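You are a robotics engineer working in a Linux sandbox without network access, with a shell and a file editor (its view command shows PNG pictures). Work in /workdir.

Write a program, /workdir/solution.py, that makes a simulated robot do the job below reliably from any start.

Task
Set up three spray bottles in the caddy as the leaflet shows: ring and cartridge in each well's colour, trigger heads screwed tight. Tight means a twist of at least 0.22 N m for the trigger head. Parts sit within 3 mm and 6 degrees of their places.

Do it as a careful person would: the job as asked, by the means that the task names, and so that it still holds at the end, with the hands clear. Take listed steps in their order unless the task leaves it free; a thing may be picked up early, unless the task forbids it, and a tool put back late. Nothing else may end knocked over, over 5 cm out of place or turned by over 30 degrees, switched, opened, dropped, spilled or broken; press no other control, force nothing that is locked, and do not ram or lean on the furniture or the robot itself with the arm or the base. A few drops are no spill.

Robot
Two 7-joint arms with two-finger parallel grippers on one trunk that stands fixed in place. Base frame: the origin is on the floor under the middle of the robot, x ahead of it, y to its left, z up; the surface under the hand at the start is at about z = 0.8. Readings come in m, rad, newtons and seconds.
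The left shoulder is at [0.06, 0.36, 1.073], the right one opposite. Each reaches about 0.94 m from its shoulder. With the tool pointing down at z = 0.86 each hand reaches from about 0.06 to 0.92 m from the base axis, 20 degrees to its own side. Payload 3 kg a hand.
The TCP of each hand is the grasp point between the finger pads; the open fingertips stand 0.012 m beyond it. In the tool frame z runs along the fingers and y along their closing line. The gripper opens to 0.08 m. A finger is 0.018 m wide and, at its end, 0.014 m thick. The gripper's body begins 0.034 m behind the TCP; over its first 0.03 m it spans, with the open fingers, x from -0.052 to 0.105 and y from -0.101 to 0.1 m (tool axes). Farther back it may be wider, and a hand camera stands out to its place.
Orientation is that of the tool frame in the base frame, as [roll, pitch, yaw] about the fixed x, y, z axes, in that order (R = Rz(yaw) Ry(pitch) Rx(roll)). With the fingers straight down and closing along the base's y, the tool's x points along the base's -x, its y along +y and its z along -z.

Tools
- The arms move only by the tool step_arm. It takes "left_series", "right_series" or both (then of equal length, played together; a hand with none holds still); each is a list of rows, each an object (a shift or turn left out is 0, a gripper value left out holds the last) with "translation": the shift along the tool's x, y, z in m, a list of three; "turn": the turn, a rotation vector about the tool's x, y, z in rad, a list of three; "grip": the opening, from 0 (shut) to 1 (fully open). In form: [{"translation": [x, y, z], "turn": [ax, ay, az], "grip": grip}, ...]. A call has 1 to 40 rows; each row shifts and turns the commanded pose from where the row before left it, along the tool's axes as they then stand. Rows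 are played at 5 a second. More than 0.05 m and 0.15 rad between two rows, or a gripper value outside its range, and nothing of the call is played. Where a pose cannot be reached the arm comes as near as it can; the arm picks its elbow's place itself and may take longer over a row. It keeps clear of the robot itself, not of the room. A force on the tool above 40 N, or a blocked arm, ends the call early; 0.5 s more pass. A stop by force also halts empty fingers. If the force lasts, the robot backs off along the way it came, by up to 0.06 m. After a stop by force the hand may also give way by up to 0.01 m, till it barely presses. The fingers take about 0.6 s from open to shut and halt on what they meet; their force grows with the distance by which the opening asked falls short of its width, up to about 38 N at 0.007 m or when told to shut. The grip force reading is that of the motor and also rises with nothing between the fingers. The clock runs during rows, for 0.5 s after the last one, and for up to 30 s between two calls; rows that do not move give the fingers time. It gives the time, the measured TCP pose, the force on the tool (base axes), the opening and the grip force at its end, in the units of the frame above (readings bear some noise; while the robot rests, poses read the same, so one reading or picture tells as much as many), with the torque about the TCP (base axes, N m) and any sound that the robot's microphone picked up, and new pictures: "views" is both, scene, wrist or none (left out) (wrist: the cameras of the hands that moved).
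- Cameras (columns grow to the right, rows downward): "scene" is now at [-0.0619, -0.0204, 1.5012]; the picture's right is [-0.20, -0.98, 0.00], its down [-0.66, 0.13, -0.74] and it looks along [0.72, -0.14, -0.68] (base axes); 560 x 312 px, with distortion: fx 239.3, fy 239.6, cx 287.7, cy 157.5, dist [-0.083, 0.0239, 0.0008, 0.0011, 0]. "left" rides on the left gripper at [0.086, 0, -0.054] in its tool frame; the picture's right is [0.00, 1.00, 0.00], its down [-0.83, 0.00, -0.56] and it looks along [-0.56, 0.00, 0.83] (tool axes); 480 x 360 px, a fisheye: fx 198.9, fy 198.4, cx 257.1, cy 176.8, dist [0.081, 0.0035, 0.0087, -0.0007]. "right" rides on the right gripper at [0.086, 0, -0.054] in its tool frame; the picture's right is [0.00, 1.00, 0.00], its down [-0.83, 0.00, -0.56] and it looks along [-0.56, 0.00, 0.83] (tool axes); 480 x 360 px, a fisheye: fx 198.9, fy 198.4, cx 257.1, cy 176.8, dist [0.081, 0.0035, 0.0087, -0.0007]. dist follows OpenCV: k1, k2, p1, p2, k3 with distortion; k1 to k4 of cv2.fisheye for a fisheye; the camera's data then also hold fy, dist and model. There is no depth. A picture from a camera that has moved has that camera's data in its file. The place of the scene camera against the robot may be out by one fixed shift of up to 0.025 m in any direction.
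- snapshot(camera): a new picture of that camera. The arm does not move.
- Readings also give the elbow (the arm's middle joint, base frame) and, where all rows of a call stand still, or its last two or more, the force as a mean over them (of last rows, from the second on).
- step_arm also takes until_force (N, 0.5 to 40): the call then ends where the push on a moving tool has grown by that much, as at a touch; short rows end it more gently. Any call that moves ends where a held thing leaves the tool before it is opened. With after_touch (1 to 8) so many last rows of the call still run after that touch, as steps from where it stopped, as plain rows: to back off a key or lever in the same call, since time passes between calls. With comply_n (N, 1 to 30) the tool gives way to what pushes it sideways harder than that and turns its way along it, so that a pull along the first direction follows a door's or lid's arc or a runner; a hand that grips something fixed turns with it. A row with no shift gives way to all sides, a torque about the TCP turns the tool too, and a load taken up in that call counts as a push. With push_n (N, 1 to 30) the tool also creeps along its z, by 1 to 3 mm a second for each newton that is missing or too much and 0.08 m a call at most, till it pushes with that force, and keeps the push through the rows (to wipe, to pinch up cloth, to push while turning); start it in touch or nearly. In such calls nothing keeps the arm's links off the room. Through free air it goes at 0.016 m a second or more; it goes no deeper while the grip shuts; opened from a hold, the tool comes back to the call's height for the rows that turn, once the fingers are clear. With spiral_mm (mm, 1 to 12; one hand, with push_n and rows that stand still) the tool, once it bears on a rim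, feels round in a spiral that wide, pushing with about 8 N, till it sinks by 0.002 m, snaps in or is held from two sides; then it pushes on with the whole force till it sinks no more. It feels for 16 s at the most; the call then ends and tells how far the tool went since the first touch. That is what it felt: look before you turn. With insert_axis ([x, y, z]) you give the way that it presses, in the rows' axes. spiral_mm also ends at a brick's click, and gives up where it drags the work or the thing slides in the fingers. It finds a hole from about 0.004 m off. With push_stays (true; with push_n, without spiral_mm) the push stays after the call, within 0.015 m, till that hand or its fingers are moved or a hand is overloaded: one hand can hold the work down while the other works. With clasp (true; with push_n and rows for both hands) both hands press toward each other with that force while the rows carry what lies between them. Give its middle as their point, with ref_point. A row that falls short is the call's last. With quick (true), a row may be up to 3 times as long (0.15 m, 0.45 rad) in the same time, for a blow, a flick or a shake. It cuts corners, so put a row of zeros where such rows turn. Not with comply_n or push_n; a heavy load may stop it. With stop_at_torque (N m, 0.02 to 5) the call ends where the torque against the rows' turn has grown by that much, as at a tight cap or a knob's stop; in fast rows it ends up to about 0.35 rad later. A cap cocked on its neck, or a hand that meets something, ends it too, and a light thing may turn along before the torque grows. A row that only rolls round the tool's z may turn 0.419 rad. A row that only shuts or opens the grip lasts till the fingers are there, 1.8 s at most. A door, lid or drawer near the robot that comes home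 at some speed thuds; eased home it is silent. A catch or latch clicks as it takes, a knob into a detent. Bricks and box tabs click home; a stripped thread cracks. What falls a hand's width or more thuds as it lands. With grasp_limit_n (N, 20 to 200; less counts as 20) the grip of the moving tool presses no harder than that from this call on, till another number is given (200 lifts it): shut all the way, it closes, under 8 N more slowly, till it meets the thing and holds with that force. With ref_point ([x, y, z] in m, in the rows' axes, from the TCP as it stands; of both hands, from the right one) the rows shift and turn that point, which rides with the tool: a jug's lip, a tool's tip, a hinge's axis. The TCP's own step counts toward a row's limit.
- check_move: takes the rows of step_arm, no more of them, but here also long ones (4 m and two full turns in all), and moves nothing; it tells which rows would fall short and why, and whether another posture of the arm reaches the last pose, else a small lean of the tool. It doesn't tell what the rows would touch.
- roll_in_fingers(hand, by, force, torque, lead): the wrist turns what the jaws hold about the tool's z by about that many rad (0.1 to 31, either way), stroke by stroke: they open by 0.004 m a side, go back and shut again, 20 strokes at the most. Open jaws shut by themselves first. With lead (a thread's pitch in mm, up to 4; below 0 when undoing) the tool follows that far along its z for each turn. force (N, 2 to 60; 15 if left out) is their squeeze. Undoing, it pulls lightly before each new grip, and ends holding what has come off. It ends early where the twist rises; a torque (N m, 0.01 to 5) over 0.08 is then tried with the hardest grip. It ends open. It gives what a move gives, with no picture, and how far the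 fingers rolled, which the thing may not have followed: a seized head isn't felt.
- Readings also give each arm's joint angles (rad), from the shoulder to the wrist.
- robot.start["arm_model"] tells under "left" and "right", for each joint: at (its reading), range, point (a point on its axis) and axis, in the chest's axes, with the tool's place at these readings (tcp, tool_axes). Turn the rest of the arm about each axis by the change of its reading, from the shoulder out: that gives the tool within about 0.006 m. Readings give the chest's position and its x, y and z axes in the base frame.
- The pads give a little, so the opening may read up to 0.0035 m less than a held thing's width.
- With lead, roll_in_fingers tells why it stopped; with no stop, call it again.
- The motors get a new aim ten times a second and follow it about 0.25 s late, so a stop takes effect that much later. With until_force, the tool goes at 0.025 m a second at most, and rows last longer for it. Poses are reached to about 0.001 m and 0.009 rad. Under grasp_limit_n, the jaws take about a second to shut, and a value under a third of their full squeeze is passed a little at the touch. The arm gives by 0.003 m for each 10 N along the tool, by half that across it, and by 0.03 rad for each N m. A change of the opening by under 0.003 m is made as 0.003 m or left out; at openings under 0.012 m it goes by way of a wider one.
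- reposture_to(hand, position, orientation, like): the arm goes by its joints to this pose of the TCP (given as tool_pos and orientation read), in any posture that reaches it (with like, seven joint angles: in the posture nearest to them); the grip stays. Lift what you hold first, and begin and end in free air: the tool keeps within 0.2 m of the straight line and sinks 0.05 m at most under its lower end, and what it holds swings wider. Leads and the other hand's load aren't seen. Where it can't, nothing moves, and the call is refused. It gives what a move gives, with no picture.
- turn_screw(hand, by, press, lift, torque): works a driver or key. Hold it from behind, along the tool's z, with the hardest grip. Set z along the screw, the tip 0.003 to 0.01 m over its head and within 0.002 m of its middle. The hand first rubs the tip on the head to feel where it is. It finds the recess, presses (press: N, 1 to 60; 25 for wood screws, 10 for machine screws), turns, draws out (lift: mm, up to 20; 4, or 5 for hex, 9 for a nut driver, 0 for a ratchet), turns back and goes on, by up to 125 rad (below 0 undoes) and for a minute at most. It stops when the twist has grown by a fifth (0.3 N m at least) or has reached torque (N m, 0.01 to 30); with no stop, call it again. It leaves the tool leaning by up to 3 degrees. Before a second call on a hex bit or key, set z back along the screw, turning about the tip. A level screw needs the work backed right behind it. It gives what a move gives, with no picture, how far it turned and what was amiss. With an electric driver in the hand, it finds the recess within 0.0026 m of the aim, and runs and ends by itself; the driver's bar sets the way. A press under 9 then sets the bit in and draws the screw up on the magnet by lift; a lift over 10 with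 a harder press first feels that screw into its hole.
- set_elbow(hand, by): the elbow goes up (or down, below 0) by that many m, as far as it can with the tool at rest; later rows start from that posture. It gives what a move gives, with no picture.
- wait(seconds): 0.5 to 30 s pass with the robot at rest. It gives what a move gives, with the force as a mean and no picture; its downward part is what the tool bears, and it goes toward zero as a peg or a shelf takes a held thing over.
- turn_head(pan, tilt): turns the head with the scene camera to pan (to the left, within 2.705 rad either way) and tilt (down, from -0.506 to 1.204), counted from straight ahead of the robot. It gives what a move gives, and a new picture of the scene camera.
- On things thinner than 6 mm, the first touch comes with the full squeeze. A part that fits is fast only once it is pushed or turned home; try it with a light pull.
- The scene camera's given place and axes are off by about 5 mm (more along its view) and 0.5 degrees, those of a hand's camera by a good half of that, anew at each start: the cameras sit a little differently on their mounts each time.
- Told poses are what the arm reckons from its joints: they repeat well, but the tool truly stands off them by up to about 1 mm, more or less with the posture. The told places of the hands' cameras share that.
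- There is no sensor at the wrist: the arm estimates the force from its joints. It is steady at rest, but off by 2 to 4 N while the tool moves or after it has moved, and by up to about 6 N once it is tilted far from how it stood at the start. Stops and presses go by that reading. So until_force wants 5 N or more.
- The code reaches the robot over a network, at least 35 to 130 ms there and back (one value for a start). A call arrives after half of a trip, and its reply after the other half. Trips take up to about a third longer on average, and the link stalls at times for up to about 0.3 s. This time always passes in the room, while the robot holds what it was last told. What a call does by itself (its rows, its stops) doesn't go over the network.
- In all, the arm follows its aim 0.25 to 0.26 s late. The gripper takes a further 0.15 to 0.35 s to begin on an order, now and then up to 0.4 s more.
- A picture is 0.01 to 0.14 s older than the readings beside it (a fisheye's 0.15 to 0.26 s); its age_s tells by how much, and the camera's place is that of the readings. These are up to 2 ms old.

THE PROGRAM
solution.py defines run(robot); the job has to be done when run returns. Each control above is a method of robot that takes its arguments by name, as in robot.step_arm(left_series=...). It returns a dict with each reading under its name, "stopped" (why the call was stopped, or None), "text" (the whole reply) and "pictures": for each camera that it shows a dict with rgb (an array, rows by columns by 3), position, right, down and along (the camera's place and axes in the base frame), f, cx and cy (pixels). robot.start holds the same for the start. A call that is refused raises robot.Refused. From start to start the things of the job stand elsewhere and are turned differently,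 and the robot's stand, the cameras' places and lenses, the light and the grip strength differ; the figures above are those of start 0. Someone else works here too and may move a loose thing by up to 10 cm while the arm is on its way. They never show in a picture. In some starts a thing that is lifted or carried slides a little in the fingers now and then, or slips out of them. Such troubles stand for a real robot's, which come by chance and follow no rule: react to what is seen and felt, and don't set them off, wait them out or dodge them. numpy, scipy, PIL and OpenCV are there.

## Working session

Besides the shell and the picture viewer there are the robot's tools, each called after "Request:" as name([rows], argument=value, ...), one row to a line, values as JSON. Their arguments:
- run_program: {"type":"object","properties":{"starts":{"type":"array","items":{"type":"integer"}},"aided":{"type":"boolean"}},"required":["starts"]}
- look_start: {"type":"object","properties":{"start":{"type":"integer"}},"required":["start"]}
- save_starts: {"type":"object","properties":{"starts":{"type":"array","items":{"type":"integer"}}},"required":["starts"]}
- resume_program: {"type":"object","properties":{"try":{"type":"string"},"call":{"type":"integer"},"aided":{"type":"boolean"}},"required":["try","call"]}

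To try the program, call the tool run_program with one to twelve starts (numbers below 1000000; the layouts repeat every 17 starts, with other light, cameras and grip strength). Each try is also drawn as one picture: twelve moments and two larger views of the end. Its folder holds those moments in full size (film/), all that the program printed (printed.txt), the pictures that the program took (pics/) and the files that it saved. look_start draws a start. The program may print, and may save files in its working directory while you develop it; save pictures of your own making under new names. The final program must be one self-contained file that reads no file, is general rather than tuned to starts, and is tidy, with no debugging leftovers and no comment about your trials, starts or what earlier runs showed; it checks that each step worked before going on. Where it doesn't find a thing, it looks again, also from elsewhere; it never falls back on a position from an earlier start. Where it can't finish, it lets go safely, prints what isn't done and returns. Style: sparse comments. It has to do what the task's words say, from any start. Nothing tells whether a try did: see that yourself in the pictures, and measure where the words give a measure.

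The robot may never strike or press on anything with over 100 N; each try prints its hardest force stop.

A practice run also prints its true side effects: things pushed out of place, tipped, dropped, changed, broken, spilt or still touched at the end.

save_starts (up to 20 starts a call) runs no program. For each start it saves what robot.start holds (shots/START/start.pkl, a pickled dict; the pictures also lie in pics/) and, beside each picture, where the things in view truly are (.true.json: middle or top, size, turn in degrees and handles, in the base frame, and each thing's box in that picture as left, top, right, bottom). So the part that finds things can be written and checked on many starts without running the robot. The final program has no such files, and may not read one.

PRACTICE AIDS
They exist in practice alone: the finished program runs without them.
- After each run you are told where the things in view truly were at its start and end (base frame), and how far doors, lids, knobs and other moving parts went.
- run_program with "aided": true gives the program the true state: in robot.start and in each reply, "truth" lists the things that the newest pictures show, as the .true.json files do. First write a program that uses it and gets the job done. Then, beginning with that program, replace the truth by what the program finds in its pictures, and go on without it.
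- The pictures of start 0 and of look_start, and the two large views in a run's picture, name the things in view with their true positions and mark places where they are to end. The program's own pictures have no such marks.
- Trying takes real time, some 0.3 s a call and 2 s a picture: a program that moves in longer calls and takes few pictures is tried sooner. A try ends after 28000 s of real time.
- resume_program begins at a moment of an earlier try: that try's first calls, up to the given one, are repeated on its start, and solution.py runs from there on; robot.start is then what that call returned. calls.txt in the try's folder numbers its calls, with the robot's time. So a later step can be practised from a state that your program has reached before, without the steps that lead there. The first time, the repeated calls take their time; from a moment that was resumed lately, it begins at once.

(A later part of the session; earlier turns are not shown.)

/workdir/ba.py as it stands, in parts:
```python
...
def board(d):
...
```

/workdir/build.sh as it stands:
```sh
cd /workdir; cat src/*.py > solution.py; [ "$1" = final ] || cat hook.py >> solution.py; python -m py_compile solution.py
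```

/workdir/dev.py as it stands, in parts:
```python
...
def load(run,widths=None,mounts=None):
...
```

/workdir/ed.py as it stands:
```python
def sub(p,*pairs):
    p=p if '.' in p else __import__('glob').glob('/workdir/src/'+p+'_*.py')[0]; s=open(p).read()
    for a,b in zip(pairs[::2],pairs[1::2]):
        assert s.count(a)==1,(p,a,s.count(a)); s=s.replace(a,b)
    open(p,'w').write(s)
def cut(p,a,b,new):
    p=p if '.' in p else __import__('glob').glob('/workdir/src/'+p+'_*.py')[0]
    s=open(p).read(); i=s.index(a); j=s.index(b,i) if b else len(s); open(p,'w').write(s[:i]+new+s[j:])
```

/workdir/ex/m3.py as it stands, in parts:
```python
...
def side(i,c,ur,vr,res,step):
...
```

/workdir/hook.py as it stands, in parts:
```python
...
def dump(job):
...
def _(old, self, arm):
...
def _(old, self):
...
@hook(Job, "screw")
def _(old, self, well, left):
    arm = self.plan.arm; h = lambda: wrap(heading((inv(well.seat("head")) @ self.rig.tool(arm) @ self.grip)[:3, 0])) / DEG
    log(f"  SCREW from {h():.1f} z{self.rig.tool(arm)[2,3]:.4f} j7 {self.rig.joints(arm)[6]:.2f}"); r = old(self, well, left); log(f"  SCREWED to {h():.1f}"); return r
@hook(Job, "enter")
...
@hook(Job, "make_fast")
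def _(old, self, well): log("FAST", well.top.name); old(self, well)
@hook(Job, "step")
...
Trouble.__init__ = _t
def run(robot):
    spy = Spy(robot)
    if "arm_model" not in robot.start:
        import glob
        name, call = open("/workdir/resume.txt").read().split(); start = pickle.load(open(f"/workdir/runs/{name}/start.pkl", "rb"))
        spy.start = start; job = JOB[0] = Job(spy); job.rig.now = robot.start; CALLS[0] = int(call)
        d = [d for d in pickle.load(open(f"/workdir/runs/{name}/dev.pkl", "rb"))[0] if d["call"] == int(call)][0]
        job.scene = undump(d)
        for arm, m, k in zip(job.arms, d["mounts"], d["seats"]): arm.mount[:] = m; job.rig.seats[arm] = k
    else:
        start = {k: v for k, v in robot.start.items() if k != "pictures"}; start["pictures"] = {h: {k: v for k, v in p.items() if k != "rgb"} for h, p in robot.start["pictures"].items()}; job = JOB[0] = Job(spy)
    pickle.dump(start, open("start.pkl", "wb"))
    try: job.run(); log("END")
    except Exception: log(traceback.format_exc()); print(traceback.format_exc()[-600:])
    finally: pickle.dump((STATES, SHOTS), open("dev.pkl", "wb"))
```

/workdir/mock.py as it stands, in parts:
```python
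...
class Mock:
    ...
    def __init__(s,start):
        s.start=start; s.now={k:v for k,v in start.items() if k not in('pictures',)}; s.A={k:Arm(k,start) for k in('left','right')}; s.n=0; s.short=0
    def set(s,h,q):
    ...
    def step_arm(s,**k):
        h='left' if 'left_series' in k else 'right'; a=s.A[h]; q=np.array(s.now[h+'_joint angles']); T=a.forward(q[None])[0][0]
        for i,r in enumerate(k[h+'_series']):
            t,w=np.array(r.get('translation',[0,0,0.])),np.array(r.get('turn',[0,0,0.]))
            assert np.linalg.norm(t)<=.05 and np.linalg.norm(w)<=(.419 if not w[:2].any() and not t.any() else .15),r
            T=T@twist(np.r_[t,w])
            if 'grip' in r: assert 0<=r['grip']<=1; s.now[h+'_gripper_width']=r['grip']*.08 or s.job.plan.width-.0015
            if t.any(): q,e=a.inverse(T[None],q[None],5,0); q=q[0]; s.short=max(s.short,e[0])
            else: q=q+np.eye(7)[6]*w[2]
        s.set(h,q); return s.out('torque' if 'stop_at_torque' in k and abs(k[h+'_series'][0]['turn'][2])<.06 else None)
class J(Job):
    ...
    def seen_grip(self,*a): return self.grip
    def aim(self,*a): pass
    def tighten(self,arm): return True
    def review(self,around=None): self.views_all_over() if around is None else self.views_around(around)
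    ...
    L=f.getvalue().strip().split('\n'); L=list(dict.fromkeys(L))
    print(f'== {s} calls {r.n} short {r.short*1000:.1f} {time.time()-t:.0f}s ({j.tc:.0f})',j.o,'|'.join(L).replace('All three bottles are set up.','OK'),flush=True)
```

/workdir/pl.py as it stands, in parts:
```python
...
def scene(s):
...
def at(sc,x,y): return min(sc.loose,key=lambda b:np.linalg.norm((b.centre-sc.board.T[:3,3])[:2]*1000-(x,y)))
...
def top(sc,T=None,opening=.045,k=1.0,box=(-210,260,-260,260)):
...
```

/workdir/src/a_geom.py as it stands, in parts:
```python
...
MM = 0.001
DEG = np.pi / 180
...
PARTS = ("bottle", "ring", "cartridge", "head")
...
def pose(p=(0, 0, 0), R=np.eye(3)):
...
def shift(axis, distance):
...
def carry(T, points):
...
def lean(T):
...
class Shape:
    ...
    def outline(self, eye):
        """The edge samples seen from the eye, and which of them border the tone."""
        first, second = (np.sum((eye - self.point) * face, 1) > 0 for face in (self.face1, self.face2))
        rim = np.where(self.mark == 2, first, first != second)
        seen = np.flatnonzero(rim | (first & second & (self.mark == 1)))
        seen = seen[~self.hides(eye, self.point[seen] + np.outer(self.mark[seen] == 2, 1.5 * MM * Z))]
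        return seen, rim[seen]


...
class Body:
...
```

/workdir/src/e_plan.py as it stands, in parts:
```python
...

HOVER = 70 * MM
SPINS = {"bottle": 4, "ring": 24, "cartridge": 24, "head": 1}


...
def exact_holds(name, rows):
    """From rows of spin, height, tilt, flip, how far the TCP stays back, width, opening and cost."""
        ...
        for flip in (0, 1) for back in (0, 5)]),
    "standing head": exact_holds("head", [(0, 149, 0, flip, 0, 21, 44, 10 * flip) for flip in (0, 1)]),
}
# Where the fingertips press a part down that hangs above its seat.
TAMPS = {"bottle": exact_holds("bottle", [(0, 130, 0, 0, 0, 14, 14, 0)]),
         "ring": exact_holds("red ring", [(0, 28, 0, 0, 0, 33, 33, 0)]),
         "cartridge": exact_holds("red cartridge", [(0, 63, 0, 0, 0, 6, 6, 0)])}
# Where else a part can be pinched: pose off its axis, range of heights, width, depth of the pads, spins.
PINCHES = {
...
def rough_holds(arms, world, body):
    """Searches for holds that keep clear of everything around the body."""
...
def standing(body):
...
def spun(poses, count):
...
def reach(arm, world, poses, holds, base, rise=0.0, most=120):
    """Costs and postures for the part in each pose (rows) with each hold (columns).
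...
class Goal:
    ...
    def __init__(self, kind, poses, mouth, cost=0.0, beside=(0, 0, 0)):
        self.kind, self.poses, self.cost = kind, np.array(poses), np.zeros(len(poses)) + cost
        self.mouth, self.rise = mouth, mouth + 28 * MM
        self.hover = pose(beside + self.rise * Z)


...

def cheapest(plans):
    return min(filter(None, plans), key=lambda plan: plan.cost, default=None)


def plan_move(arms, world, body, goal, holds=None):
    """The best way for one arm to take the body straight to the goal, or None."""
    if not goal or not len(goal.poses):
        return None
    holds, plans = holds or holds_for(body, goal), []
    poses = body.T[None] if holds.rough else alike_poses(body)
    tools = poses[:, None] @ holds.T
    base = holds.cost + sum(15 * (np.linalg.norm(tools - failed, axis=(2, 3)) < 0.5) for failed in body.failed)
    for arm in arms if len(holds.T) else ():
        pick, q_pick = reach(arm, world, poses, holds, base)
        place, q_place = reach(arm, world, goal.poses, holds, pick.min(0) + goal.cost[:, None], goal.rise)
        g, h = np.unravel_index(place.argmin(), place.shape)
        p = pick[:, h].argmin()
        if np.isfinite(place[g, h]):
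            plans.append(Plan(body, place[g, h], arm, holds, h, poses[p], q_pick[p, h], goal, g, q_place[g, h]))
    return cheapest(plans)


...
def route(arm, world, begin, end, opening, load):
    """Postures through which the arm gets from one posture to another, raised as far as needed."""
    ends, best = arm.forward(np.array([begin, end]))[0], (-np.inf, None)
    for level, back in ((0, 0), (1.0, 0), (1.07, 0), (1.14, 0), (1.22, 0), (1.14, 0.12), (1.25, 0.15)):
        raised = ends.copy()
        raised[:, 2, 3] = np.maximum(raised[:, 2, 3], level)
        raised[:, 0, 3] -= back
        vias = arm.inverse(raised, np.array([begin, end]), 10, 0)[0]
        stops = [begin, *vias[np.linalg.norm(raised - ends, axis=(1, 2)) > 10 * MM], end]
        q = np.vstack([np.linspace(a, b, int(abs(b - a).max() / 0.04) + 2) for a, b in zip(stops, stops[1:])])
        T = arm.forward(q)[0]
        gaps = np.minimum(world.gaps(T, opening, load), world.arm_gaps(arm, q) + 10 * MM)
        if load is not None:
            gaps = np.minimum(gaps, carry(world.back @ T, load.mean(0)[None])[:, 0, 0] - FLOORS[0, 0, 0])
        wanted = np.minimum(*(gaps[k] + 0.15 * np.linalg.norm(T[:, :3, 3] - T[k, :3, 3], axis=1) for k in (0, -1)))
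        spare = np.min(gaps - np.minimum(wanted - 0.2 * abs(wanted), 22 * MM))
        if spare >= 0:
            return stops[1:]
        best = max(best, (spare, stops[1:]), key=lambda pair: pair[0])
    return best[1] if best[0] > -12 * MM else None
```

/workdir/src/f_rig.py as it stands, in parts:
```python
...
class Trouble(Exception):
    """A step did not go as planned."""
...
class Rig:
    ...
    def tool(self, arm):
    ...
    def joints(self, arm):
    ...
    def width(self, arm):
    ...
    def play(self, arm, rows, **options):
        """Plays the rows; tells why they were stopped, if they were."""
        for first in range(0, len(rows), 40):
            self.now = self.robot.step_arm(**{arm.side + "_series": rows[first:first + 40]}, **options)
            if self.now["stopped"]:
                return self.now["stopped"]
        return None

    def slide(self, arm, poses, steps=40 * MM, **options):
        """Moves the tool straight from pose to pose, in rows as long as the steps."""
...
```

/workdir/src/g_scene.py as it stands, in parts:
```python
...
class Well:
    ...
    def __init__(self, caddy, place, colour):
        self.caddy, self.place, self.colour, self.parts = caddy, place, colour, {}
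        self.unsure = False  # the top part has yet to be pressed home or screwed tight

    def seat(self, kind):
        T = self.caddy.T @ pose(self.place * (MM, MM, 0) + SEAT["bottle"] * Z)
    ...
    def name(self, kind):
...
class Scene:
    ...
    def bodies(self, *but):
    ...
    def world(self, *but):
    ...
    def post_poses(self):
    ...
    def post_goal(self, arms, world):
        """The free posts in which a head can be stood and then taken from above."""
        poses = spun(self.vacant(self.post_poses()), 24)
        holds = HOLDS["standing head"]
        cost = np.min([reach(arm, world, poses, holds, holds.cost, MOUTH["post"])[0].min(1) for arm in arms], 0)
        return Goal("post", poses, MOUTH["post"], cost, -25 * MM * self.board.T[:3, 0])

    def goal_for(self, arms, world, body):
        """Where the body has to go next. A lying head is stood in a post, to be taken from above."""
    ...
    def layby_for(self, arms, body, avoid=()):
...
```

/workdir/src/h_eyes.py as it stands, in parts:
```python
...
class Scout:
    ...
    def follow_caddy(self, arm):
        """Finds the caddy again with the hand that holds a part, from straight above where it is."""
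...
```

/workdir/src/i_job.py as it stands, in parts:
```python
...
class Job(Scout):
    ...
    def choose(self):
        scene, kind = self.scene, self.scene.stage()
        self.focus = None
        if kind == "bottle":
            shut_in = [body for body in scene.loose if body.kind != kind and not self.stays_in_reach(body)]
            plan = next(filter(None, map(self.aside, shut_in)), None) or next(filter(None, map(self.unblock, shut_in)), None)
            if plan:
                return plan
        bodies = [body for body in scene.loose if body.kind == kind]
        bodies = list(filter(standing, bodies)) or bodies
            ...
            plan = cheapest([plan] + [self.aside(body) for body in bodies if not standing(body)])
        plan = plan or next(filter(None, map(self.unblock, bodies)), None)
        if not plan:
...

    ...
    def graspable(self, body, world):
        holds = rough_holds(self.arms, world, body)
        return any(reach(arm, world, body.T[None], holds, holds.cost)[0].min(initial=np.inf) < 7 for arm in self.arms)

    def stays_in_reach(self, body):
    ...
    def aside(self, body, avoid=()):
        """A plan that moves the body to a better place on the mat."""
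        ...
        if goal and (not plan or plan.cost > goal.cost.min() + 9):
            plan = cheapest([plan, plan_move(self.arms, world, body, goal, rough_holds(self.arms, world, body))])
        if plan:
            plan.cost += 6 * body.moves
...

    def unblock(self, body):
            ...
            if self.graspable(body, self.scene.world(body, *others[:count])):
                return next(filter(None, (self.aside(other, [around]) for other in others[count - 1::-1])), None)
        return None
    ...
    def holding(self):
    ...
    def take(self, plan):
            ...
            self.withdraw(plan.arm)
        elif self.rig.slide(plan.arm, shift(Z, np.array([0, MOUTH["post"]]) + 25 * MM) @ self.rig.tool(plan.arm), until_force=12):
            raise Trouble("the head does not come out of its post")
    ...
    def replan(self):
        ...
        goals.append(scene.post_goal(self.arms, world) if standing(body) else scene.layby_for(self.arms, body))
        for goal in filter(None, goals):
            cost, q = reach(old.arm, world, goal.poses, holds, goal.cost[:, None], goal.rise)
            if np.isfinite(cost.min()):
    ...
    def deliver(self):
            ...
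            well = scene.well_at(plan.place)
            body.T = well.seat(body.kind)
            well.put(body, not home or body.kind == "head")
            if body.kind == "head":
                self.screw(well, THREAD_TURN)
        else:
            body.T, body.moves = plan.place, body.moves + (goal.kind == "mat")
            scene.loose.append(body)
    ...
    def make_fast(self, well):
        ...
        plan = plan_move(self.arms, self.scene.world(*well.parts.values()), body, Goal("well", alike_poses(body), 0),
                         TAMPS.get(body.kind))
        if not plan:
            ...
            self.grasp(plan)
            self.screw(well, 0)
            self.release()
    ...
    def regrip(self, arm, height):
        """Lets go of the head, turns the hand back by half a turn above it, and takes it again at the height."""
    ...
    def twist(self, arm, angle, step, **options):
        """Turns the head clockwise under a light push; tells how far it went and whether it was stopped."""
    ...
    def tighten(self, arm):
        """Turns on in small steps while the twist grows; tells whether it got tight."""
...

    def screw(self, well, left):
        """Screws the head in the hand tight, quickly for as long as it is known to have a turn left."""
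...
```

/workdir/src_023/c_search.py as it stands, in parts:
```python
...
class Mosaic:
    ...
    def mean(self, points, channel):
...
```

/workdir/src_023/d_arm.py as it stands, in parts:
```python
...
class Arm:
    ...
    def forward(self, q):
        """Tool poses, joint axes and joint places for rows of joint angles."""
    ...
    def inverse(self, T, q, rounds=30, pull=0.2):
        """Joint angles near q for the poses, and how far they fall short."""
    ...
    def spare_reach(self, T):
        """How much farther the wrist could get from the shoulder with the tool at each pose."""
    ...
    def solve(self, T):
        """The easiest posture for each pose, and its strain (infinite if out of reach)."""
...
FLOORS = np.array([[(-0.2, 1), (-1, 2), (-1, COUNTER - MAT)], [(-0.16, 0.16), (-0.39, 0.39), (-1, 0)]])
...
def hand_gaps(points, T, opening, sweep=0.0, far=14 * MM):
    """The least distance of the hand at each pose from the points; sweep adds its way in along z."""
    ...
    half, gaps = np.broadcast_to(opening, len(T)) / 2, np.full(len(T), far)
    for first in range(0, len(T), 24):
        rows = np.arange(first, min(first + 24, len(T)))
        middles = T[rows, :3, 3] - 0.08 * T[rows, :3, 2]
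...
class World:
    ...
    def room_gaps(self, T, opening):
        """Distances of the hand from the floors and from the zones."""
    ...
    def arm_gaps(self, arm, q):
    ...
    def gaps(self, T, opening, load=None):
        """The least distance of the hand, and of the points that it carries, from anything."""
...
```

```bash
cd /workdir && cat > t27.py <<'EOF'
from pl import *
np.set_printoptions(precision=1)
for s in (0,11,1):
    arms,sc=scene(s); sc.zones=[]
    for w in sc.wells:
        for k in PARTS[:3]: w.parts[k]=Body(w.name(k),w.seat(k))
    sc.loose=[]; W=sc.world()
    poses=spun(sc.post_poses(),24)
    for arm in arms:
        H=HOLDS['standing head']; top_=reach(arm,W,poses,H,H.cost,MOUTH['post'])[0].min(1).reshape(3,24)
        H=HOLDS['head']; side=np.array([reach(arm,W,poses[k*24:k*24+24],H,H.cost,MOUTH['post']+.028,most=400)[0].min(1) for k in range(3)])
        print(s,arm.side,'top',top_.min(1),(np.isfinite(top_)).sum(1),'side',side.min(1),np.isfinite(side).sum(1),'both',(top_+side).min(1))
        H=HOLDS['standing head']; b=Body('head',poses[0]); g=sc.goal_for(arms,W,b)
        print('   wells',reach(arm,W,g.poses,H,H.cost,g.rise)[0].ravel())
        T=np.array([P@H.T[0] for P in poses[:24:3]]); print('   spare',arm.spare_reach(T)*1000,arm.spare_reach(shift(Z,.135)@T)*1000)
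EOF
python t27.py
```

```text
0 right top [inf inf inf] [0 0 0] side [2.8 inf inf] [12  0  0] both [inf inf inf]
   wells [ 0.3  inf  0.2  inf  0.1 13.1]
   spare [15.1 15.1 15.1 15.1 15.1 15.1 15.1 15.1] [-16.8 -16.8 -16.8 -16.8 -16.8 -16.8 -16.8 -16.8]
0 left top [inf inf inf] [0 0 0] side [inf inf inf] [0 0 0] both [inf inf inf]
   wells [11.6 10.5  inf  inf  inf  inf]
   spare [-187.2 -187.2 -187.2 -187.2 -187.2 -187.2 -187.2 -187.2] [-212.2 -212.2 -212.2 -212.2 -212.2 -212.2 -212.2 -212.2]
11 right top [0.5 inf inf] [24  0  0] side [2.9 inf inf] [10  0  0] both [3.5 inf inf]
   wells [ 0.2  inf  0.1 13.1  0.1 11.2]
   spare [22.9 22.9 22.9 22.9 22.9 22.9 22.9 22.9] [-9.3 -9.3 -9.3 -9.3 -9.3 -9.3 -9.3 -9.3]
11 left top [inf inf inf] [0 0 0] side [inf inf 8.7] [0 0 6] both [inf inf inf]
   wells [inf inf inf inf inf inf]
   spare [-251.3 -251.3 -251.3 -251.3 -251.3 -251.3 -251.3 -251.3] [-274.6 -274.6 -274.6 -274.6 -274.6 -274.6 -274.6 -274.6]
1 right top [0.2 0.3 0.5] [23 23 23] side [2.7 inf 3.1] [12  0  6] both [3.  inf 3.6]
   wells [ 0.2  inf  0.1 13.6  0.1 11.3]
   spare [70.6 70.6 70.6 70.6 70.6 70.6 70.6 70.6] [36.1 36.1 36.1 36.1 36.1 36.1 36.1 36.1]
1 left top [inf inf inf] [0 0 0] side [inf inf 3.5] [0 0 8] both [inf inf inf]
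   wells [11.8 10.8  inf  inf  inf  inf]
   spare [-215.9 -215.9 -215.9 -215.9 -215.9 -215.9 -215.9 -215.9] [-240.1 -240.1 -240.1 -240.1 -240.1 -240.1 -240.1 -240.1]
```

```bash
cd /workdir && python - <<'EOF'
from ed import *
sub('e','''    "standing head": exact_holds("head", [(0, 149, 0, flip, 0, 21, 44, 10 * flip) for flip in (0, 1)]),
''','''    "standing head": exact_holds("head", [
        (0, CROWN / MM, tilt, flip, 0, 21, 44, 10 * flip + abs(tilt)) for flip in (0, 1) for tilt in (0, -13, 13)]),
''','''HOVER = 70 * MM
''','''HOVER = 70 * MM
CROWN = 149 * MM  # where a standing head is held
''','''# Where the fingertips press a part down that hangs above its seat.
TAMPS = {''','''# How a part in a well is made fast: pressed down with the fingertips or, if it is a head, held to be screwed.
FASTENINGS = {''','''         "ring": exact_holds("red ring", [(0, 28, 0, 0, 0, 33, 33, 0)]),
         "cartridge": exact_holds("red cartridge", [(0, 63, 0, 0, 0, 6, 6, 0)])}''','''              "ring": exact_holds("red ring", [(0, 28, 0, 0, 0, 33, 33, 0)]),
              "cartridge": exact_holds("red cartridge", [(0, 63, 0, 0, 0, 6, 6, 0)]),
              "head": exact_holds("head", [(0, CROWN / MM, 0, flip, 0, 21, 44, flip) for flip in (0, 1)])}''')
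sub('g','''screwed tight
''','''screwed tight
        self.turn_left = 0.0  # the least that its head has yet to be turned
''')
sub('i','TAMPS.get(body.kind)','FASTENINGS[body.kind]','self.screw(well, 0)','self.screw(well)',
'''            body.T = well.seat(body.kind)
            well.put(body, not home or body.kind == "head")
            if body.kind == "head":
                self.screw(well, THREAD_TURN)
''','''            body.T, well.turn_left = plan.place if body.kind == "head" else well.seat(body.kind), THREAD_TURN
            if body.kind == "head" and lean(self.grip) > 176 * DEG:
                well.put(body, True)
                self.screw(well)
            else:
                home = home and body.kind != "head"
                well.put(body, not home)
''')
cut('i','    def screw(','def run(robot)','''    def screw(self, well):
        """Screws the head in the hand tight, quickly for as long as it is known to have some way to go."""
        rig, arm = self.rig, self.plan.arm
        seat, end = well.seat("head")[2, 3] + CROWN, min(well.turn_left, 0) - THREAD_TURN
        while well.turn_left > end and self.holding():
            room, quick = arm.high[6] - 0.13 - rig.joints(arm)[6], well.turn_left - 38 * DEG
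            if room < (0.15 if quick > 0.1 else 0.8):
                self.regrip(arm, seat + THREAD_TRAVEL * max(well.turn_left / THREAD_TURN, 0))
                continue
            angle, step = (min(room, quick), 0.2) if quick > 0.1 else (min(room - 0.3, 1.5), 0.05)
            gone, stopped = self.twist(arm, angle, step, stop_at_torque=0.3)
            well.turn_left -= max(gone, 0.05)
            if stopped and self.tighten(arm):
                well.top.T, well.unsure = well.seat("head"), False
                return
        raise Trouble("the head does not get tight")


''')
sub('hook.py','def _(old, self, well, left):','def _(old, self, well):','old(self, well, left)','old(self, well)')
EOF
cat > t28.py <<'EOF'
from pl import *
ims=[]
for s in (11,7,1):
    arms,sc=scene(s); ims.append(top(sc,k=1.2,box=(-230,260,-480,480)))
    print(s,[(b.name,np.round((b.centre-sc.board.T[:3,3])[:2]*1000)) for b in sc.loose if b.name in('red ring','head')])
cv2.imwrite('v/a.png',cv2.vconcat(ims[:2])[...,::-1])
EOF
python t28.py
```

```text
11 [('head', array([51., -7.])), ('head', array([-151., -139.])), ('head', array([ 94., 300.])), ('red ring', array([ 169., -143.]))]
7 [('head', array([ 83., -33.])), ('red ring', array([-166.,  -39.])), ('head', array([-147.,   43.])), ('head', array([ 161., -132.]))]
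1 [('red ring', array([ 109., -338.])), ('head', array([ 93., -33.])), ('head', array([-153., -110.])), ('head', array([ 37., 262.]))]
```

View /workdir/v/a.png

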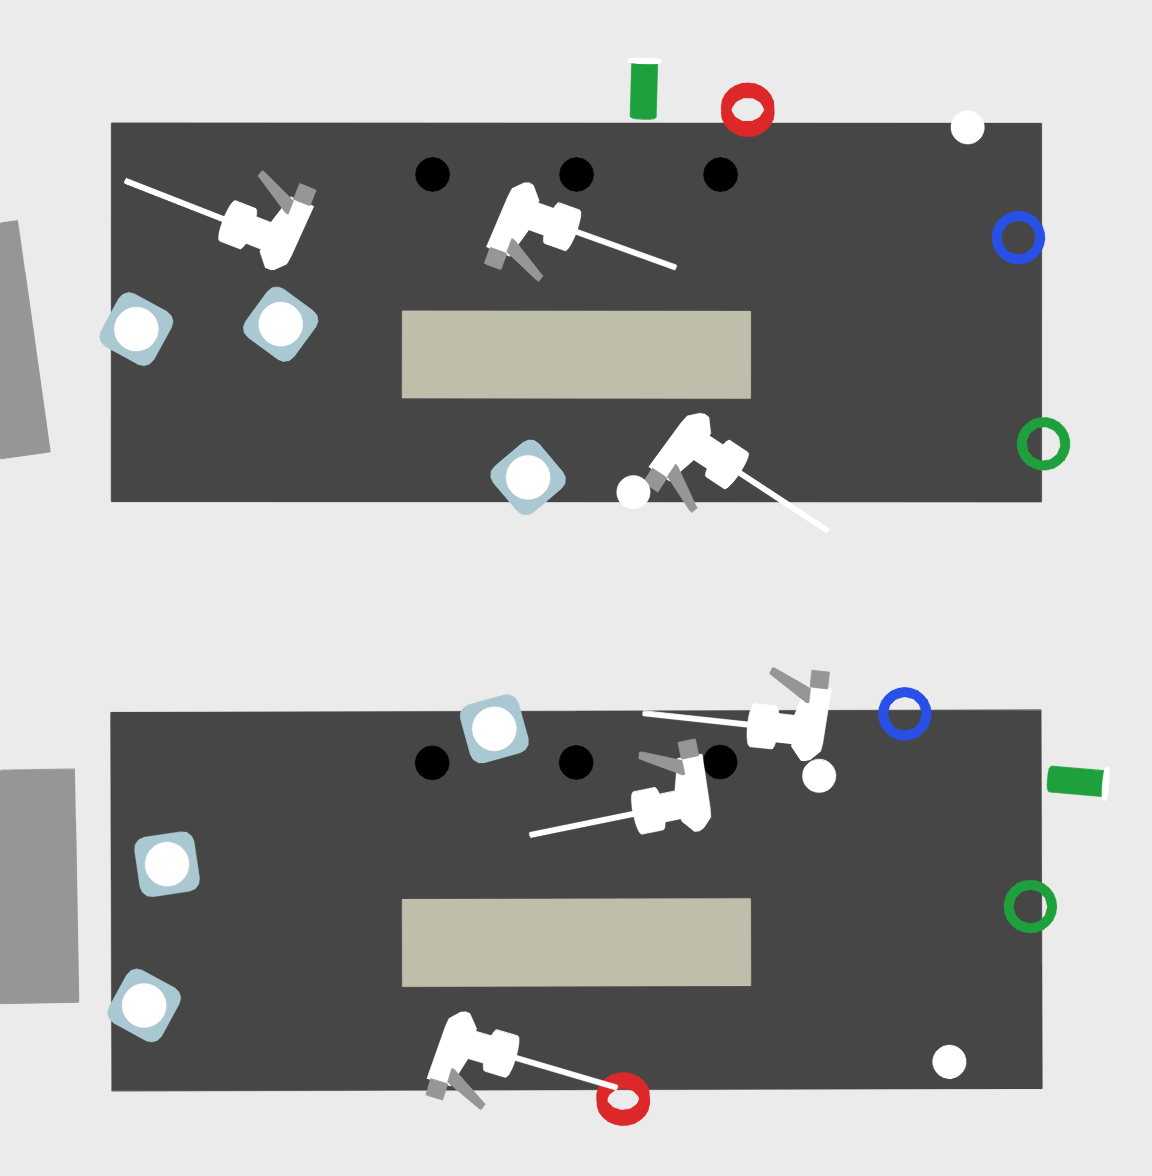

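```bash
cd /workdir && cat > t29.py <<'EOF'
from pl import *
np.set_printoptions(precision=2)
arms,sc=scene(11); sc.zones=[]
for b in (at(sc,169,-143),at(sc,185,-56)):
    W=sc.world(b); H=rough_holds(arms,W,b); T=b.T@H.T; a=arms[0]
    f,z=W.room_gaps(T,H.opening); g=hand_gaps(W.points,T,H.opening); sp=a.spare_reach(T); q,s=a.solve(T)
    up=a.inverse(shift(Z,HOVER)@T,q,6)[1]; c=reach(a,W,b.T[None],H,H.cost)[0][0]
    print(b.name,b.centre,'best',c.min())
    for i in np.argsort(-np.min([g,sp,z],0))[:40:7]: print('  w%.0f floor %.1f zone %.1f gap %.1f spare %.1f strain %.1f up %.1f arm %.0f'%(H.width[i]*1e3,f[i]*1e3,z[i]*1e3,g[i]*1e3,sp[i]*1e3,s[i],up[i]*1e3,W.arm_gaps(a,q[i:i+1])[0]*1e3),'z',T[i,:3,2],'x',T[i,:3,0],c[i])
print(arms[0].low,arms[0].high)
st=pickle.load(open('shots/11/start.pkl','rb')); print(np.array(st['arm_model']['right']['range'])[3])
EOF
python t29.py; cat > t30.py <<'EOF'
from mock import *
np.set_printoptions(precision=2)
import mock
G=Job.go.__globals__; old=G['route']
def route(arm,world,begin,end,opening,load):
    r=old(arm,world,begin,end,opening,load)
    if r is None:
        T=arm.forward(np.array([begin,end]))[0]; print('ROUTE',j.plan.body.name,j.plan.goal.kind,T[:,:3,3],T[:,:3,2],begin,end,world.gaps(T,opening,load),load is not None,file=sys.stderr)
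        pickle.dump((begin,end,opening,load,[(b.name,b.T) for b in j.scene.bodies()]),open(f'route{s}.pkl','wb')); os._exit(0)
    return r
G['route']=route
s=int(sys.argv[1]); arms,sc=scene(s); r=Mock(pickle.load(open(f'shots/{s}/start.pkl','rb'))); j=r.job=J(r); j.given=sc; j.o=''; j.tc=0; j.run()
EOF
export OMP_NUM_THREADS=1; python t30.py 7 & python t30.py 1; wait
```

```text
red ring [ 0.89 -0.37  0.82] best 19.771256044928005
  w44 floor 2.2 zone 41.9 gap 1.5 spare 1.3 strain 2.9 up 0.0 arm 25 z [ 0.13  0.09 -0.99] x [-0.99 -0.04 -0.13] 24.171292255662355
  w44 floor 1.6 zone 43.8 gap 0.5 spare 3.5 strain 2.1 up 0.0 arm 25 z [ 0.14  0.07 -0.99] x [-0.99 -0.04 -0.14] 20.716118919069338
  w44 floor 3.0 zone 33.0 gap -0.2 spare 2.1 strain 2.6 up 0.0 arm 25 z [ 0.13  0.17 -0.98] x [-0.98 -0.1  -0.15] 23.55431067064378
  w44 floor 0.5 zone 33.6 gap -1.0 spare 3.4 strain 2.2 up 0.0 arm 25 z [ 0.15  0.22 -0.96] x [-0.98 -0.07 -0.17] inf
  w7 floor 3.5 zone 34.9 gap -2.9 spare 4.2 strain 1.9 up 0.0 arm 25 z [ 0.06  0.09 -0.99] x [ 0.16 -0.98 -0.08] inf
green cartridge [ 0.91 -0.29  0.81] best 4.765365928680391
  w20 floor 4.3 zone 10.9 gap 9.3 spare 10.5 strain 1.6 up 0.0 arm 25 z [ 0.34  0.02 -0.94] x [ 0.94 -0.01  0.34] 4.765365928680391
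  w20 floor 5.0 zone 7.7 gap 8.3 spare 9.7 strain 1.6 up 0.0 arm 25 z [ 0.35 -0.01 -0.94] x [ 0.94 -0.02  0.35] 6.652095051120739
  w20 floor 2.8 zone 12.4 gap 7.1 spare 6.4 strain 2.0 up 0.0 arm 25 z [ 0.27  0.04 -0.96] x [ 0.96 -0.04  0.27] 9.651750089663633
  w28 floor 4.3 zone 5.0 gap 8.3 spare 8.3 strain 1.9 up 0.0 arm 24 z [ 0.41  0.07 -0.91] x [ 0.91 -0.02  0.41] 10.435299460722334
  w28 floor 2.4 zone 3.8 gap 5.7 spare 15.9 strain 1.5 up 0.0 arm 25 z [ 0.49  0.03 -0.87] x [0.87 0.01 0.49] 12.057069830395918
  w28 floor 1.8 zone 3.0 gap 6.4 spare 9.5 strain 1.8 up 0.0 arm 25 z [ 0.44 -0.01 -0.9 ] x [0.9  0.04 0.44] 13.402991751155108
[-2.86 -1.73 -2.86  0.5  -2.86 -0.58 -3.65] [2.86 1.73 2.86 3.04 2.86 3.12 2.08]
[0.1  3.04]ROUTE red ring well [[ 0.42 -0.32  0.88]
 [ 0.59 -0.18  0.98]] [[ 0.29 -0.13 -0.95]
 [-0.26 -0.   -0.97]] [-0.04 -0.17  0.02  2.93 -1.01  0.14  0.47] [0.22 0.26 0.09 1.93 0.06 1.19 0.28] [0.03 0.03] True
ROUTE head mat [[ 0.53 -0.34  0.91]
 [ 0.7  -0.48  0.87]] [[ 0.16  0.16 -0.97]
 [ 0.23 -0.08 -0.97]] [ 0.15  0.02 -0.11  2.58  0.42  0.4  -1.09] [-0.08  0.49 -0.1   2.02 -0.    0.4   0.19] [0.01 0.03] True
```

```bash
cd /workdir && python - <<'EOF'
from ed import *
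sub('e','''        if load is not None:
            gaps = np.minimum(gaps, carry(world.back @ T, load.mean(0)[None])[:, 0, 0] - FLOORS[0, 0, 0])
''','','''        if spare >= 0:
''','''        if load is not None:  # what is carried stays over the counter
            x = carry(world.back @ T, load.mean(0)[None])[:, 0, 0]
            spare = min(spare, max(x.min() - min(x[0], x[-1], FLOORS[0, 0, 0] + 40 * MM) + 15 * MM, -5 * MM))
        if spare >= 0:
''')
EOF
cat > t29.py <<'EOF'
from pl import *
np.set_printoptions(precision=2)
arms,sc=scene(11); sc.zones=[]
b=at(sc,169,-143); W=sc.world(b); H=rough_holds(arms,W,b); g=sc.layby_for(arms,b)
print(g and (len(g.poses),g.cost.min(),np.unique(np.round(g.poses[:,:3,3],2),axis=0)))
p=plan_move(arms,W,b,g,H); print(p and p.cost)
j=Job.__new__(Job); j.scene=sc; j.arms=arms; j.clear=set()
print([(x.name,j.stays_in_reach(x)) for x in sc.loose if x.kind!='bottle'])
p=j.aside(b); print(p and p.cost)
EOF
python t29.py
```

```text
(192, np.float64(3.0641212169868384), array([[ 0.61, -0.5 ,  0.81],
       [ 0.61, -0.02,  0.81],
       [ 0.61,  0.06,  0.81],
       [ 0.63, -0.44,  0.81],
       [ 0.67, -0.5 ,  0.81],
       [ 0.69, -0.56,  0.81],
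       [ 0.73, -0.48,  0.81],
       [ 0.79, -0.46,  0.81]]))
None
[('head', False), ('head', True), ('head', True), ('blue ring', True), ('blue cartridge', True), ('red cartridge', True), ('green ring', True), ('red ring', False), ('green cartridge', True)]
None
```

```bash
cd /workdir && python - <<'EOF'
from ed import *
sub('e','''        self.mouth, self.rise = mouth, mouth + 28 * MM
        self.hover = pose(beside + self.rise * Z)
''','''        self.mouth, self.rise, self.drop = mouth, mouth + 28 * MM, 0.0
        self.hover = pose(beside + self.rise * Z)

    def variants(self):
        """The goal, and then the same a little above the mat, for fingers that reach below the part."""
        for drop in (0, 4 * MM, 8 * MM) if self.kind == "mat" else [0]:
            goal = copy.copy(self)
            goal.poses, goal.drop = shift(Z, drop) @ self.poses, drop
            yield goal
''')
sub('i','''            plan = cheapest([plan, plan_move(self.arms, world, body, goal, rough_holds(self.arms, world, body))])
''','''            holds = rough_holds(self.arms, world, body)
            plan = cheapest([plan, first(plan_move(self.arms, world, body, goal, holds) for goal in goal.variants())])
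''','''            plan = next(filter(None, map(self.aside, shut_in)), None) or next(filter(None, map(self.unblock, shut_in)), None)
''','''            plan = first(map(self.aside, shut_in)) or first(map(self.unblock, shut_in))
''','plan = plan or next(filter(None, map(self.unblock, bodies)), None)','plan = plan or first(map(self.unblock, bodies))',
'return next(filter(None, (self.aside(other, [around]) for other in others[count - 1::-1])), None)','return first(self.aside(other, [around]) for other in others[count - 1::-1])',
'        for goal in filter(None, goals):\n','        for goal in (variant for goal in filter(None, goals) for variant in goal.variants()):\n',
'body.T, body.moves = plan.place, body.moves','body.T, body.moves = shift(Z, -goal.drop) @ plan.place, body.moves')
sub('e','''def cheapest(plans):''','''def first(plans):
    return next(filter(None, plans), None)


def cheapest(plans):''')
sub('f','''        for first in range(0, len(rows), 40):
            self.now = self.robot.step_arm(**{arm.side + "_series": rows[first:first + 40]}, **options)''','''        for k in range(0, len(rows), 40):
            self.now = self.robot.step_arm(**{arm.side + "_series": rows[k:k + 40]}, **options)''')
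sub('d','''    for first in range(0, len(T), 24):
        rows = np.arange(first, min(first + 24, len(T)))''','''    for k in range(0, len(T), 24):
        rows = np.arange(k, min(k + 24, len(T)))''')
sub('a','''        first, second = (np.sum((eye - self.point) * face, 1) > 0 for face in (self.face1, self.face2))
        rim = np.where(self.mark == 2, first, first != second)
        seen = np.flatnonzero(rim | (first & second & (self.mark == 1)))''','''        one, other = (np.sum((eye - self.point) * face, 1) > 0 for face in (self.face1, self.face2))
        rim = np.where(self.mark == 2, one, one != other)
        seen = np.flatnonzero(rim | (one & other & (self.mark == 1)))''')
sub('mock.py','    def aim(self,*a): pass','    def aim(self,*a): pass\n    def follow_caddy(self,*a): pass')
EOF
export OMP_NUM_THREADS=1 OPENBLAS_NUM_THREADS=1; python mock.py 0 7 > m1.log 2>&1 & python mock.py 11 1 > m2.log 2>&1; wait; cat m1.log m2.log
```

```text
== 0 calls 305 short 106.2 87s (67)  hH(100,-56)>mat(10,-286)rR4 c33; hH(-65,-299)>postr c17; hH(-138,-140)>mat(30,-306)rR4 c21; hH(-45,-319)>postr c17; hH(152,223)>mat(-73,388)l c27; hH(-47,316)>postr c17; OK
== 7 calls 281 short 0.1 72s (56)  hH(160,-132)>postr c9; hH(-147,42)>mat(171,-246)rR59 c9; hH(95,-259)>postr c3; hH(82,-33)>mat(63,-225)rR4 c18; hH(-3,-263)>postr c4; OK
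== 11 calls 326 short 62.2 79s (59)  hH(50,-6)>mat(-165,-231)rR4 c9; rR(168,-142)>mat(49,-190)rR44 c24; gC(186,-56)>mat(-106,267)rR20 c19; hH(-89,-245)>postr c5; hH(94,300)>postr c7; hH(-151,-138)>mat(-165,-231)r c12; hH(-89,-245)>postr c5; OK
== 1 calls 292 short 0.3 60s (44)  hH(92,-32)>mat(-31,-183)rR4 c15; hH(-58,-255)>postr c4; hH(36,262)>postl c6; hH(-152,-109)>mat(-64,-211)r c13; hH(11,-225)>postr c4; OK
```

```bash
cd /workdir; python - <<'EOF'
from ed import *
sub('mock.py',"s.short=max(s.short,e[0])","s.short=max(s.short,e[0]); e[0]>.002 and s.bad.add(' '.join(f.name for f in traceback.extract_stack()[-6:-3])+' '+s.job.plan.body.name)","s.n=0; s.short=0","s.n=0; s.short=0; s.bad=set()","short {r.short*1000:.1f}","short {r.short*1000:.1f} {r.bad or \"\"}")
EOF
export OMP_NUM_THREADS=1 OPENBLAS_NUM_THREADS=1; python mock.py 0 > m1.log 2>&1 & python mock.py 11 > m2.log 2>&1; wait; cat m1.log m2.log | cut -c1-300
```

```text
== 0 calls 305 short 106.2 {'st step take head'} 94s (71)  hH(100,-56)>mat(10,-286)rR4 c33; hH(-65,-299)>postr c17; hH(-138,-140)>mat(30,-306)rR4 c21; hH(-45,-319)>postr c17; hH(152,223)>mat(-73,388)l c27; hH(-47,316)>postr c17; OK
== 11 calls 326 short 62.2 {'st step take head'} 84s (62)  hH(50,-6)>mat(-165,-231)rR4 c9; rR(168,-142)>mat(49,-190)rR44 c24; gC(186,-56)>mat(-106,267)rR20 c19; hH(-89,-245)>postr c5; hH(94,300)>postr c7; hH(-151,-138)>mat(-165,-231)r c12; hH(-89,-245)>postr c5; OK
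```

```bash
cd /workdir && python - <<'EOF'
from ed import *
sub('e','''CROWN = 149 * MM  # where a standing head is held
''','''CROWN, LIFT = 149 * MM, 127 * MM  # where a standing head is held, and how far it is lifted to clear its post
''','pick, q_pick = reach(arm, world, poses, holds, base)','pick, q_pick = reach(arm, world, poses, holds, base, LIFT * standing(body))')
sub('g','holds.cost, MOUTH["post"])[0]','holds.cost, LIFT)[0]')
sub('i','''        elif self.rig.slide(plan.arm, shift(Z, np.array([0, MOUTH["post"]]) + 25 * MM) @ self.rig.tool(plan.arm), until_force=12):''',
'''        elif self.rig.slide(plan.arm, [shift(Z, LIFT) @ self.rig.tool(plan.arm)], until_force=12):''')
EOF
export OMP_NUM_THREADS=1 OPENBLAS_NUM_THREADS=1; python mock.py 0 > m1.log 2>&1 & python mock.py 11 > m2.log 2>&1; wait; cat m1.log m2.log | cut -c1-300; sh build.sh
```

```text
== 0 calls 322 short 0.1  90s (67)  hH(100,-56)>mat(10,-286)rR4 c33; hH(-65,-299)>postr c17; hH(102,-116)>wellr c14; hH(-138,-140)>mat(30,-306)rR4 c21; hH(-45,-319)>postr c17; hH(102,-116)>wellr c14; hH(152,223)>mat(-73,388)l c27; hH(-47,316)>postr c17; hH(102,-116)>wellr c14; OK
== 11 calls 363 short 0.0  212s (138)  hH(50,-6)>mat(-42,-274)rR4 c64; rR(168,-142)>mat(-110,-249)rR44 c24; gC(186,-56)>mat(-92,-329)rR20 c15; hH(94,300)>mat(-114,428)l c65; hH(-151,-138)>mat(-167,-336)r c65; hH(-140,-264)>mat(-167,-336)r c70; hH(24,-236)>mat(-162,-374)r c70; hH(-88,356)>mat(-153,41
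```

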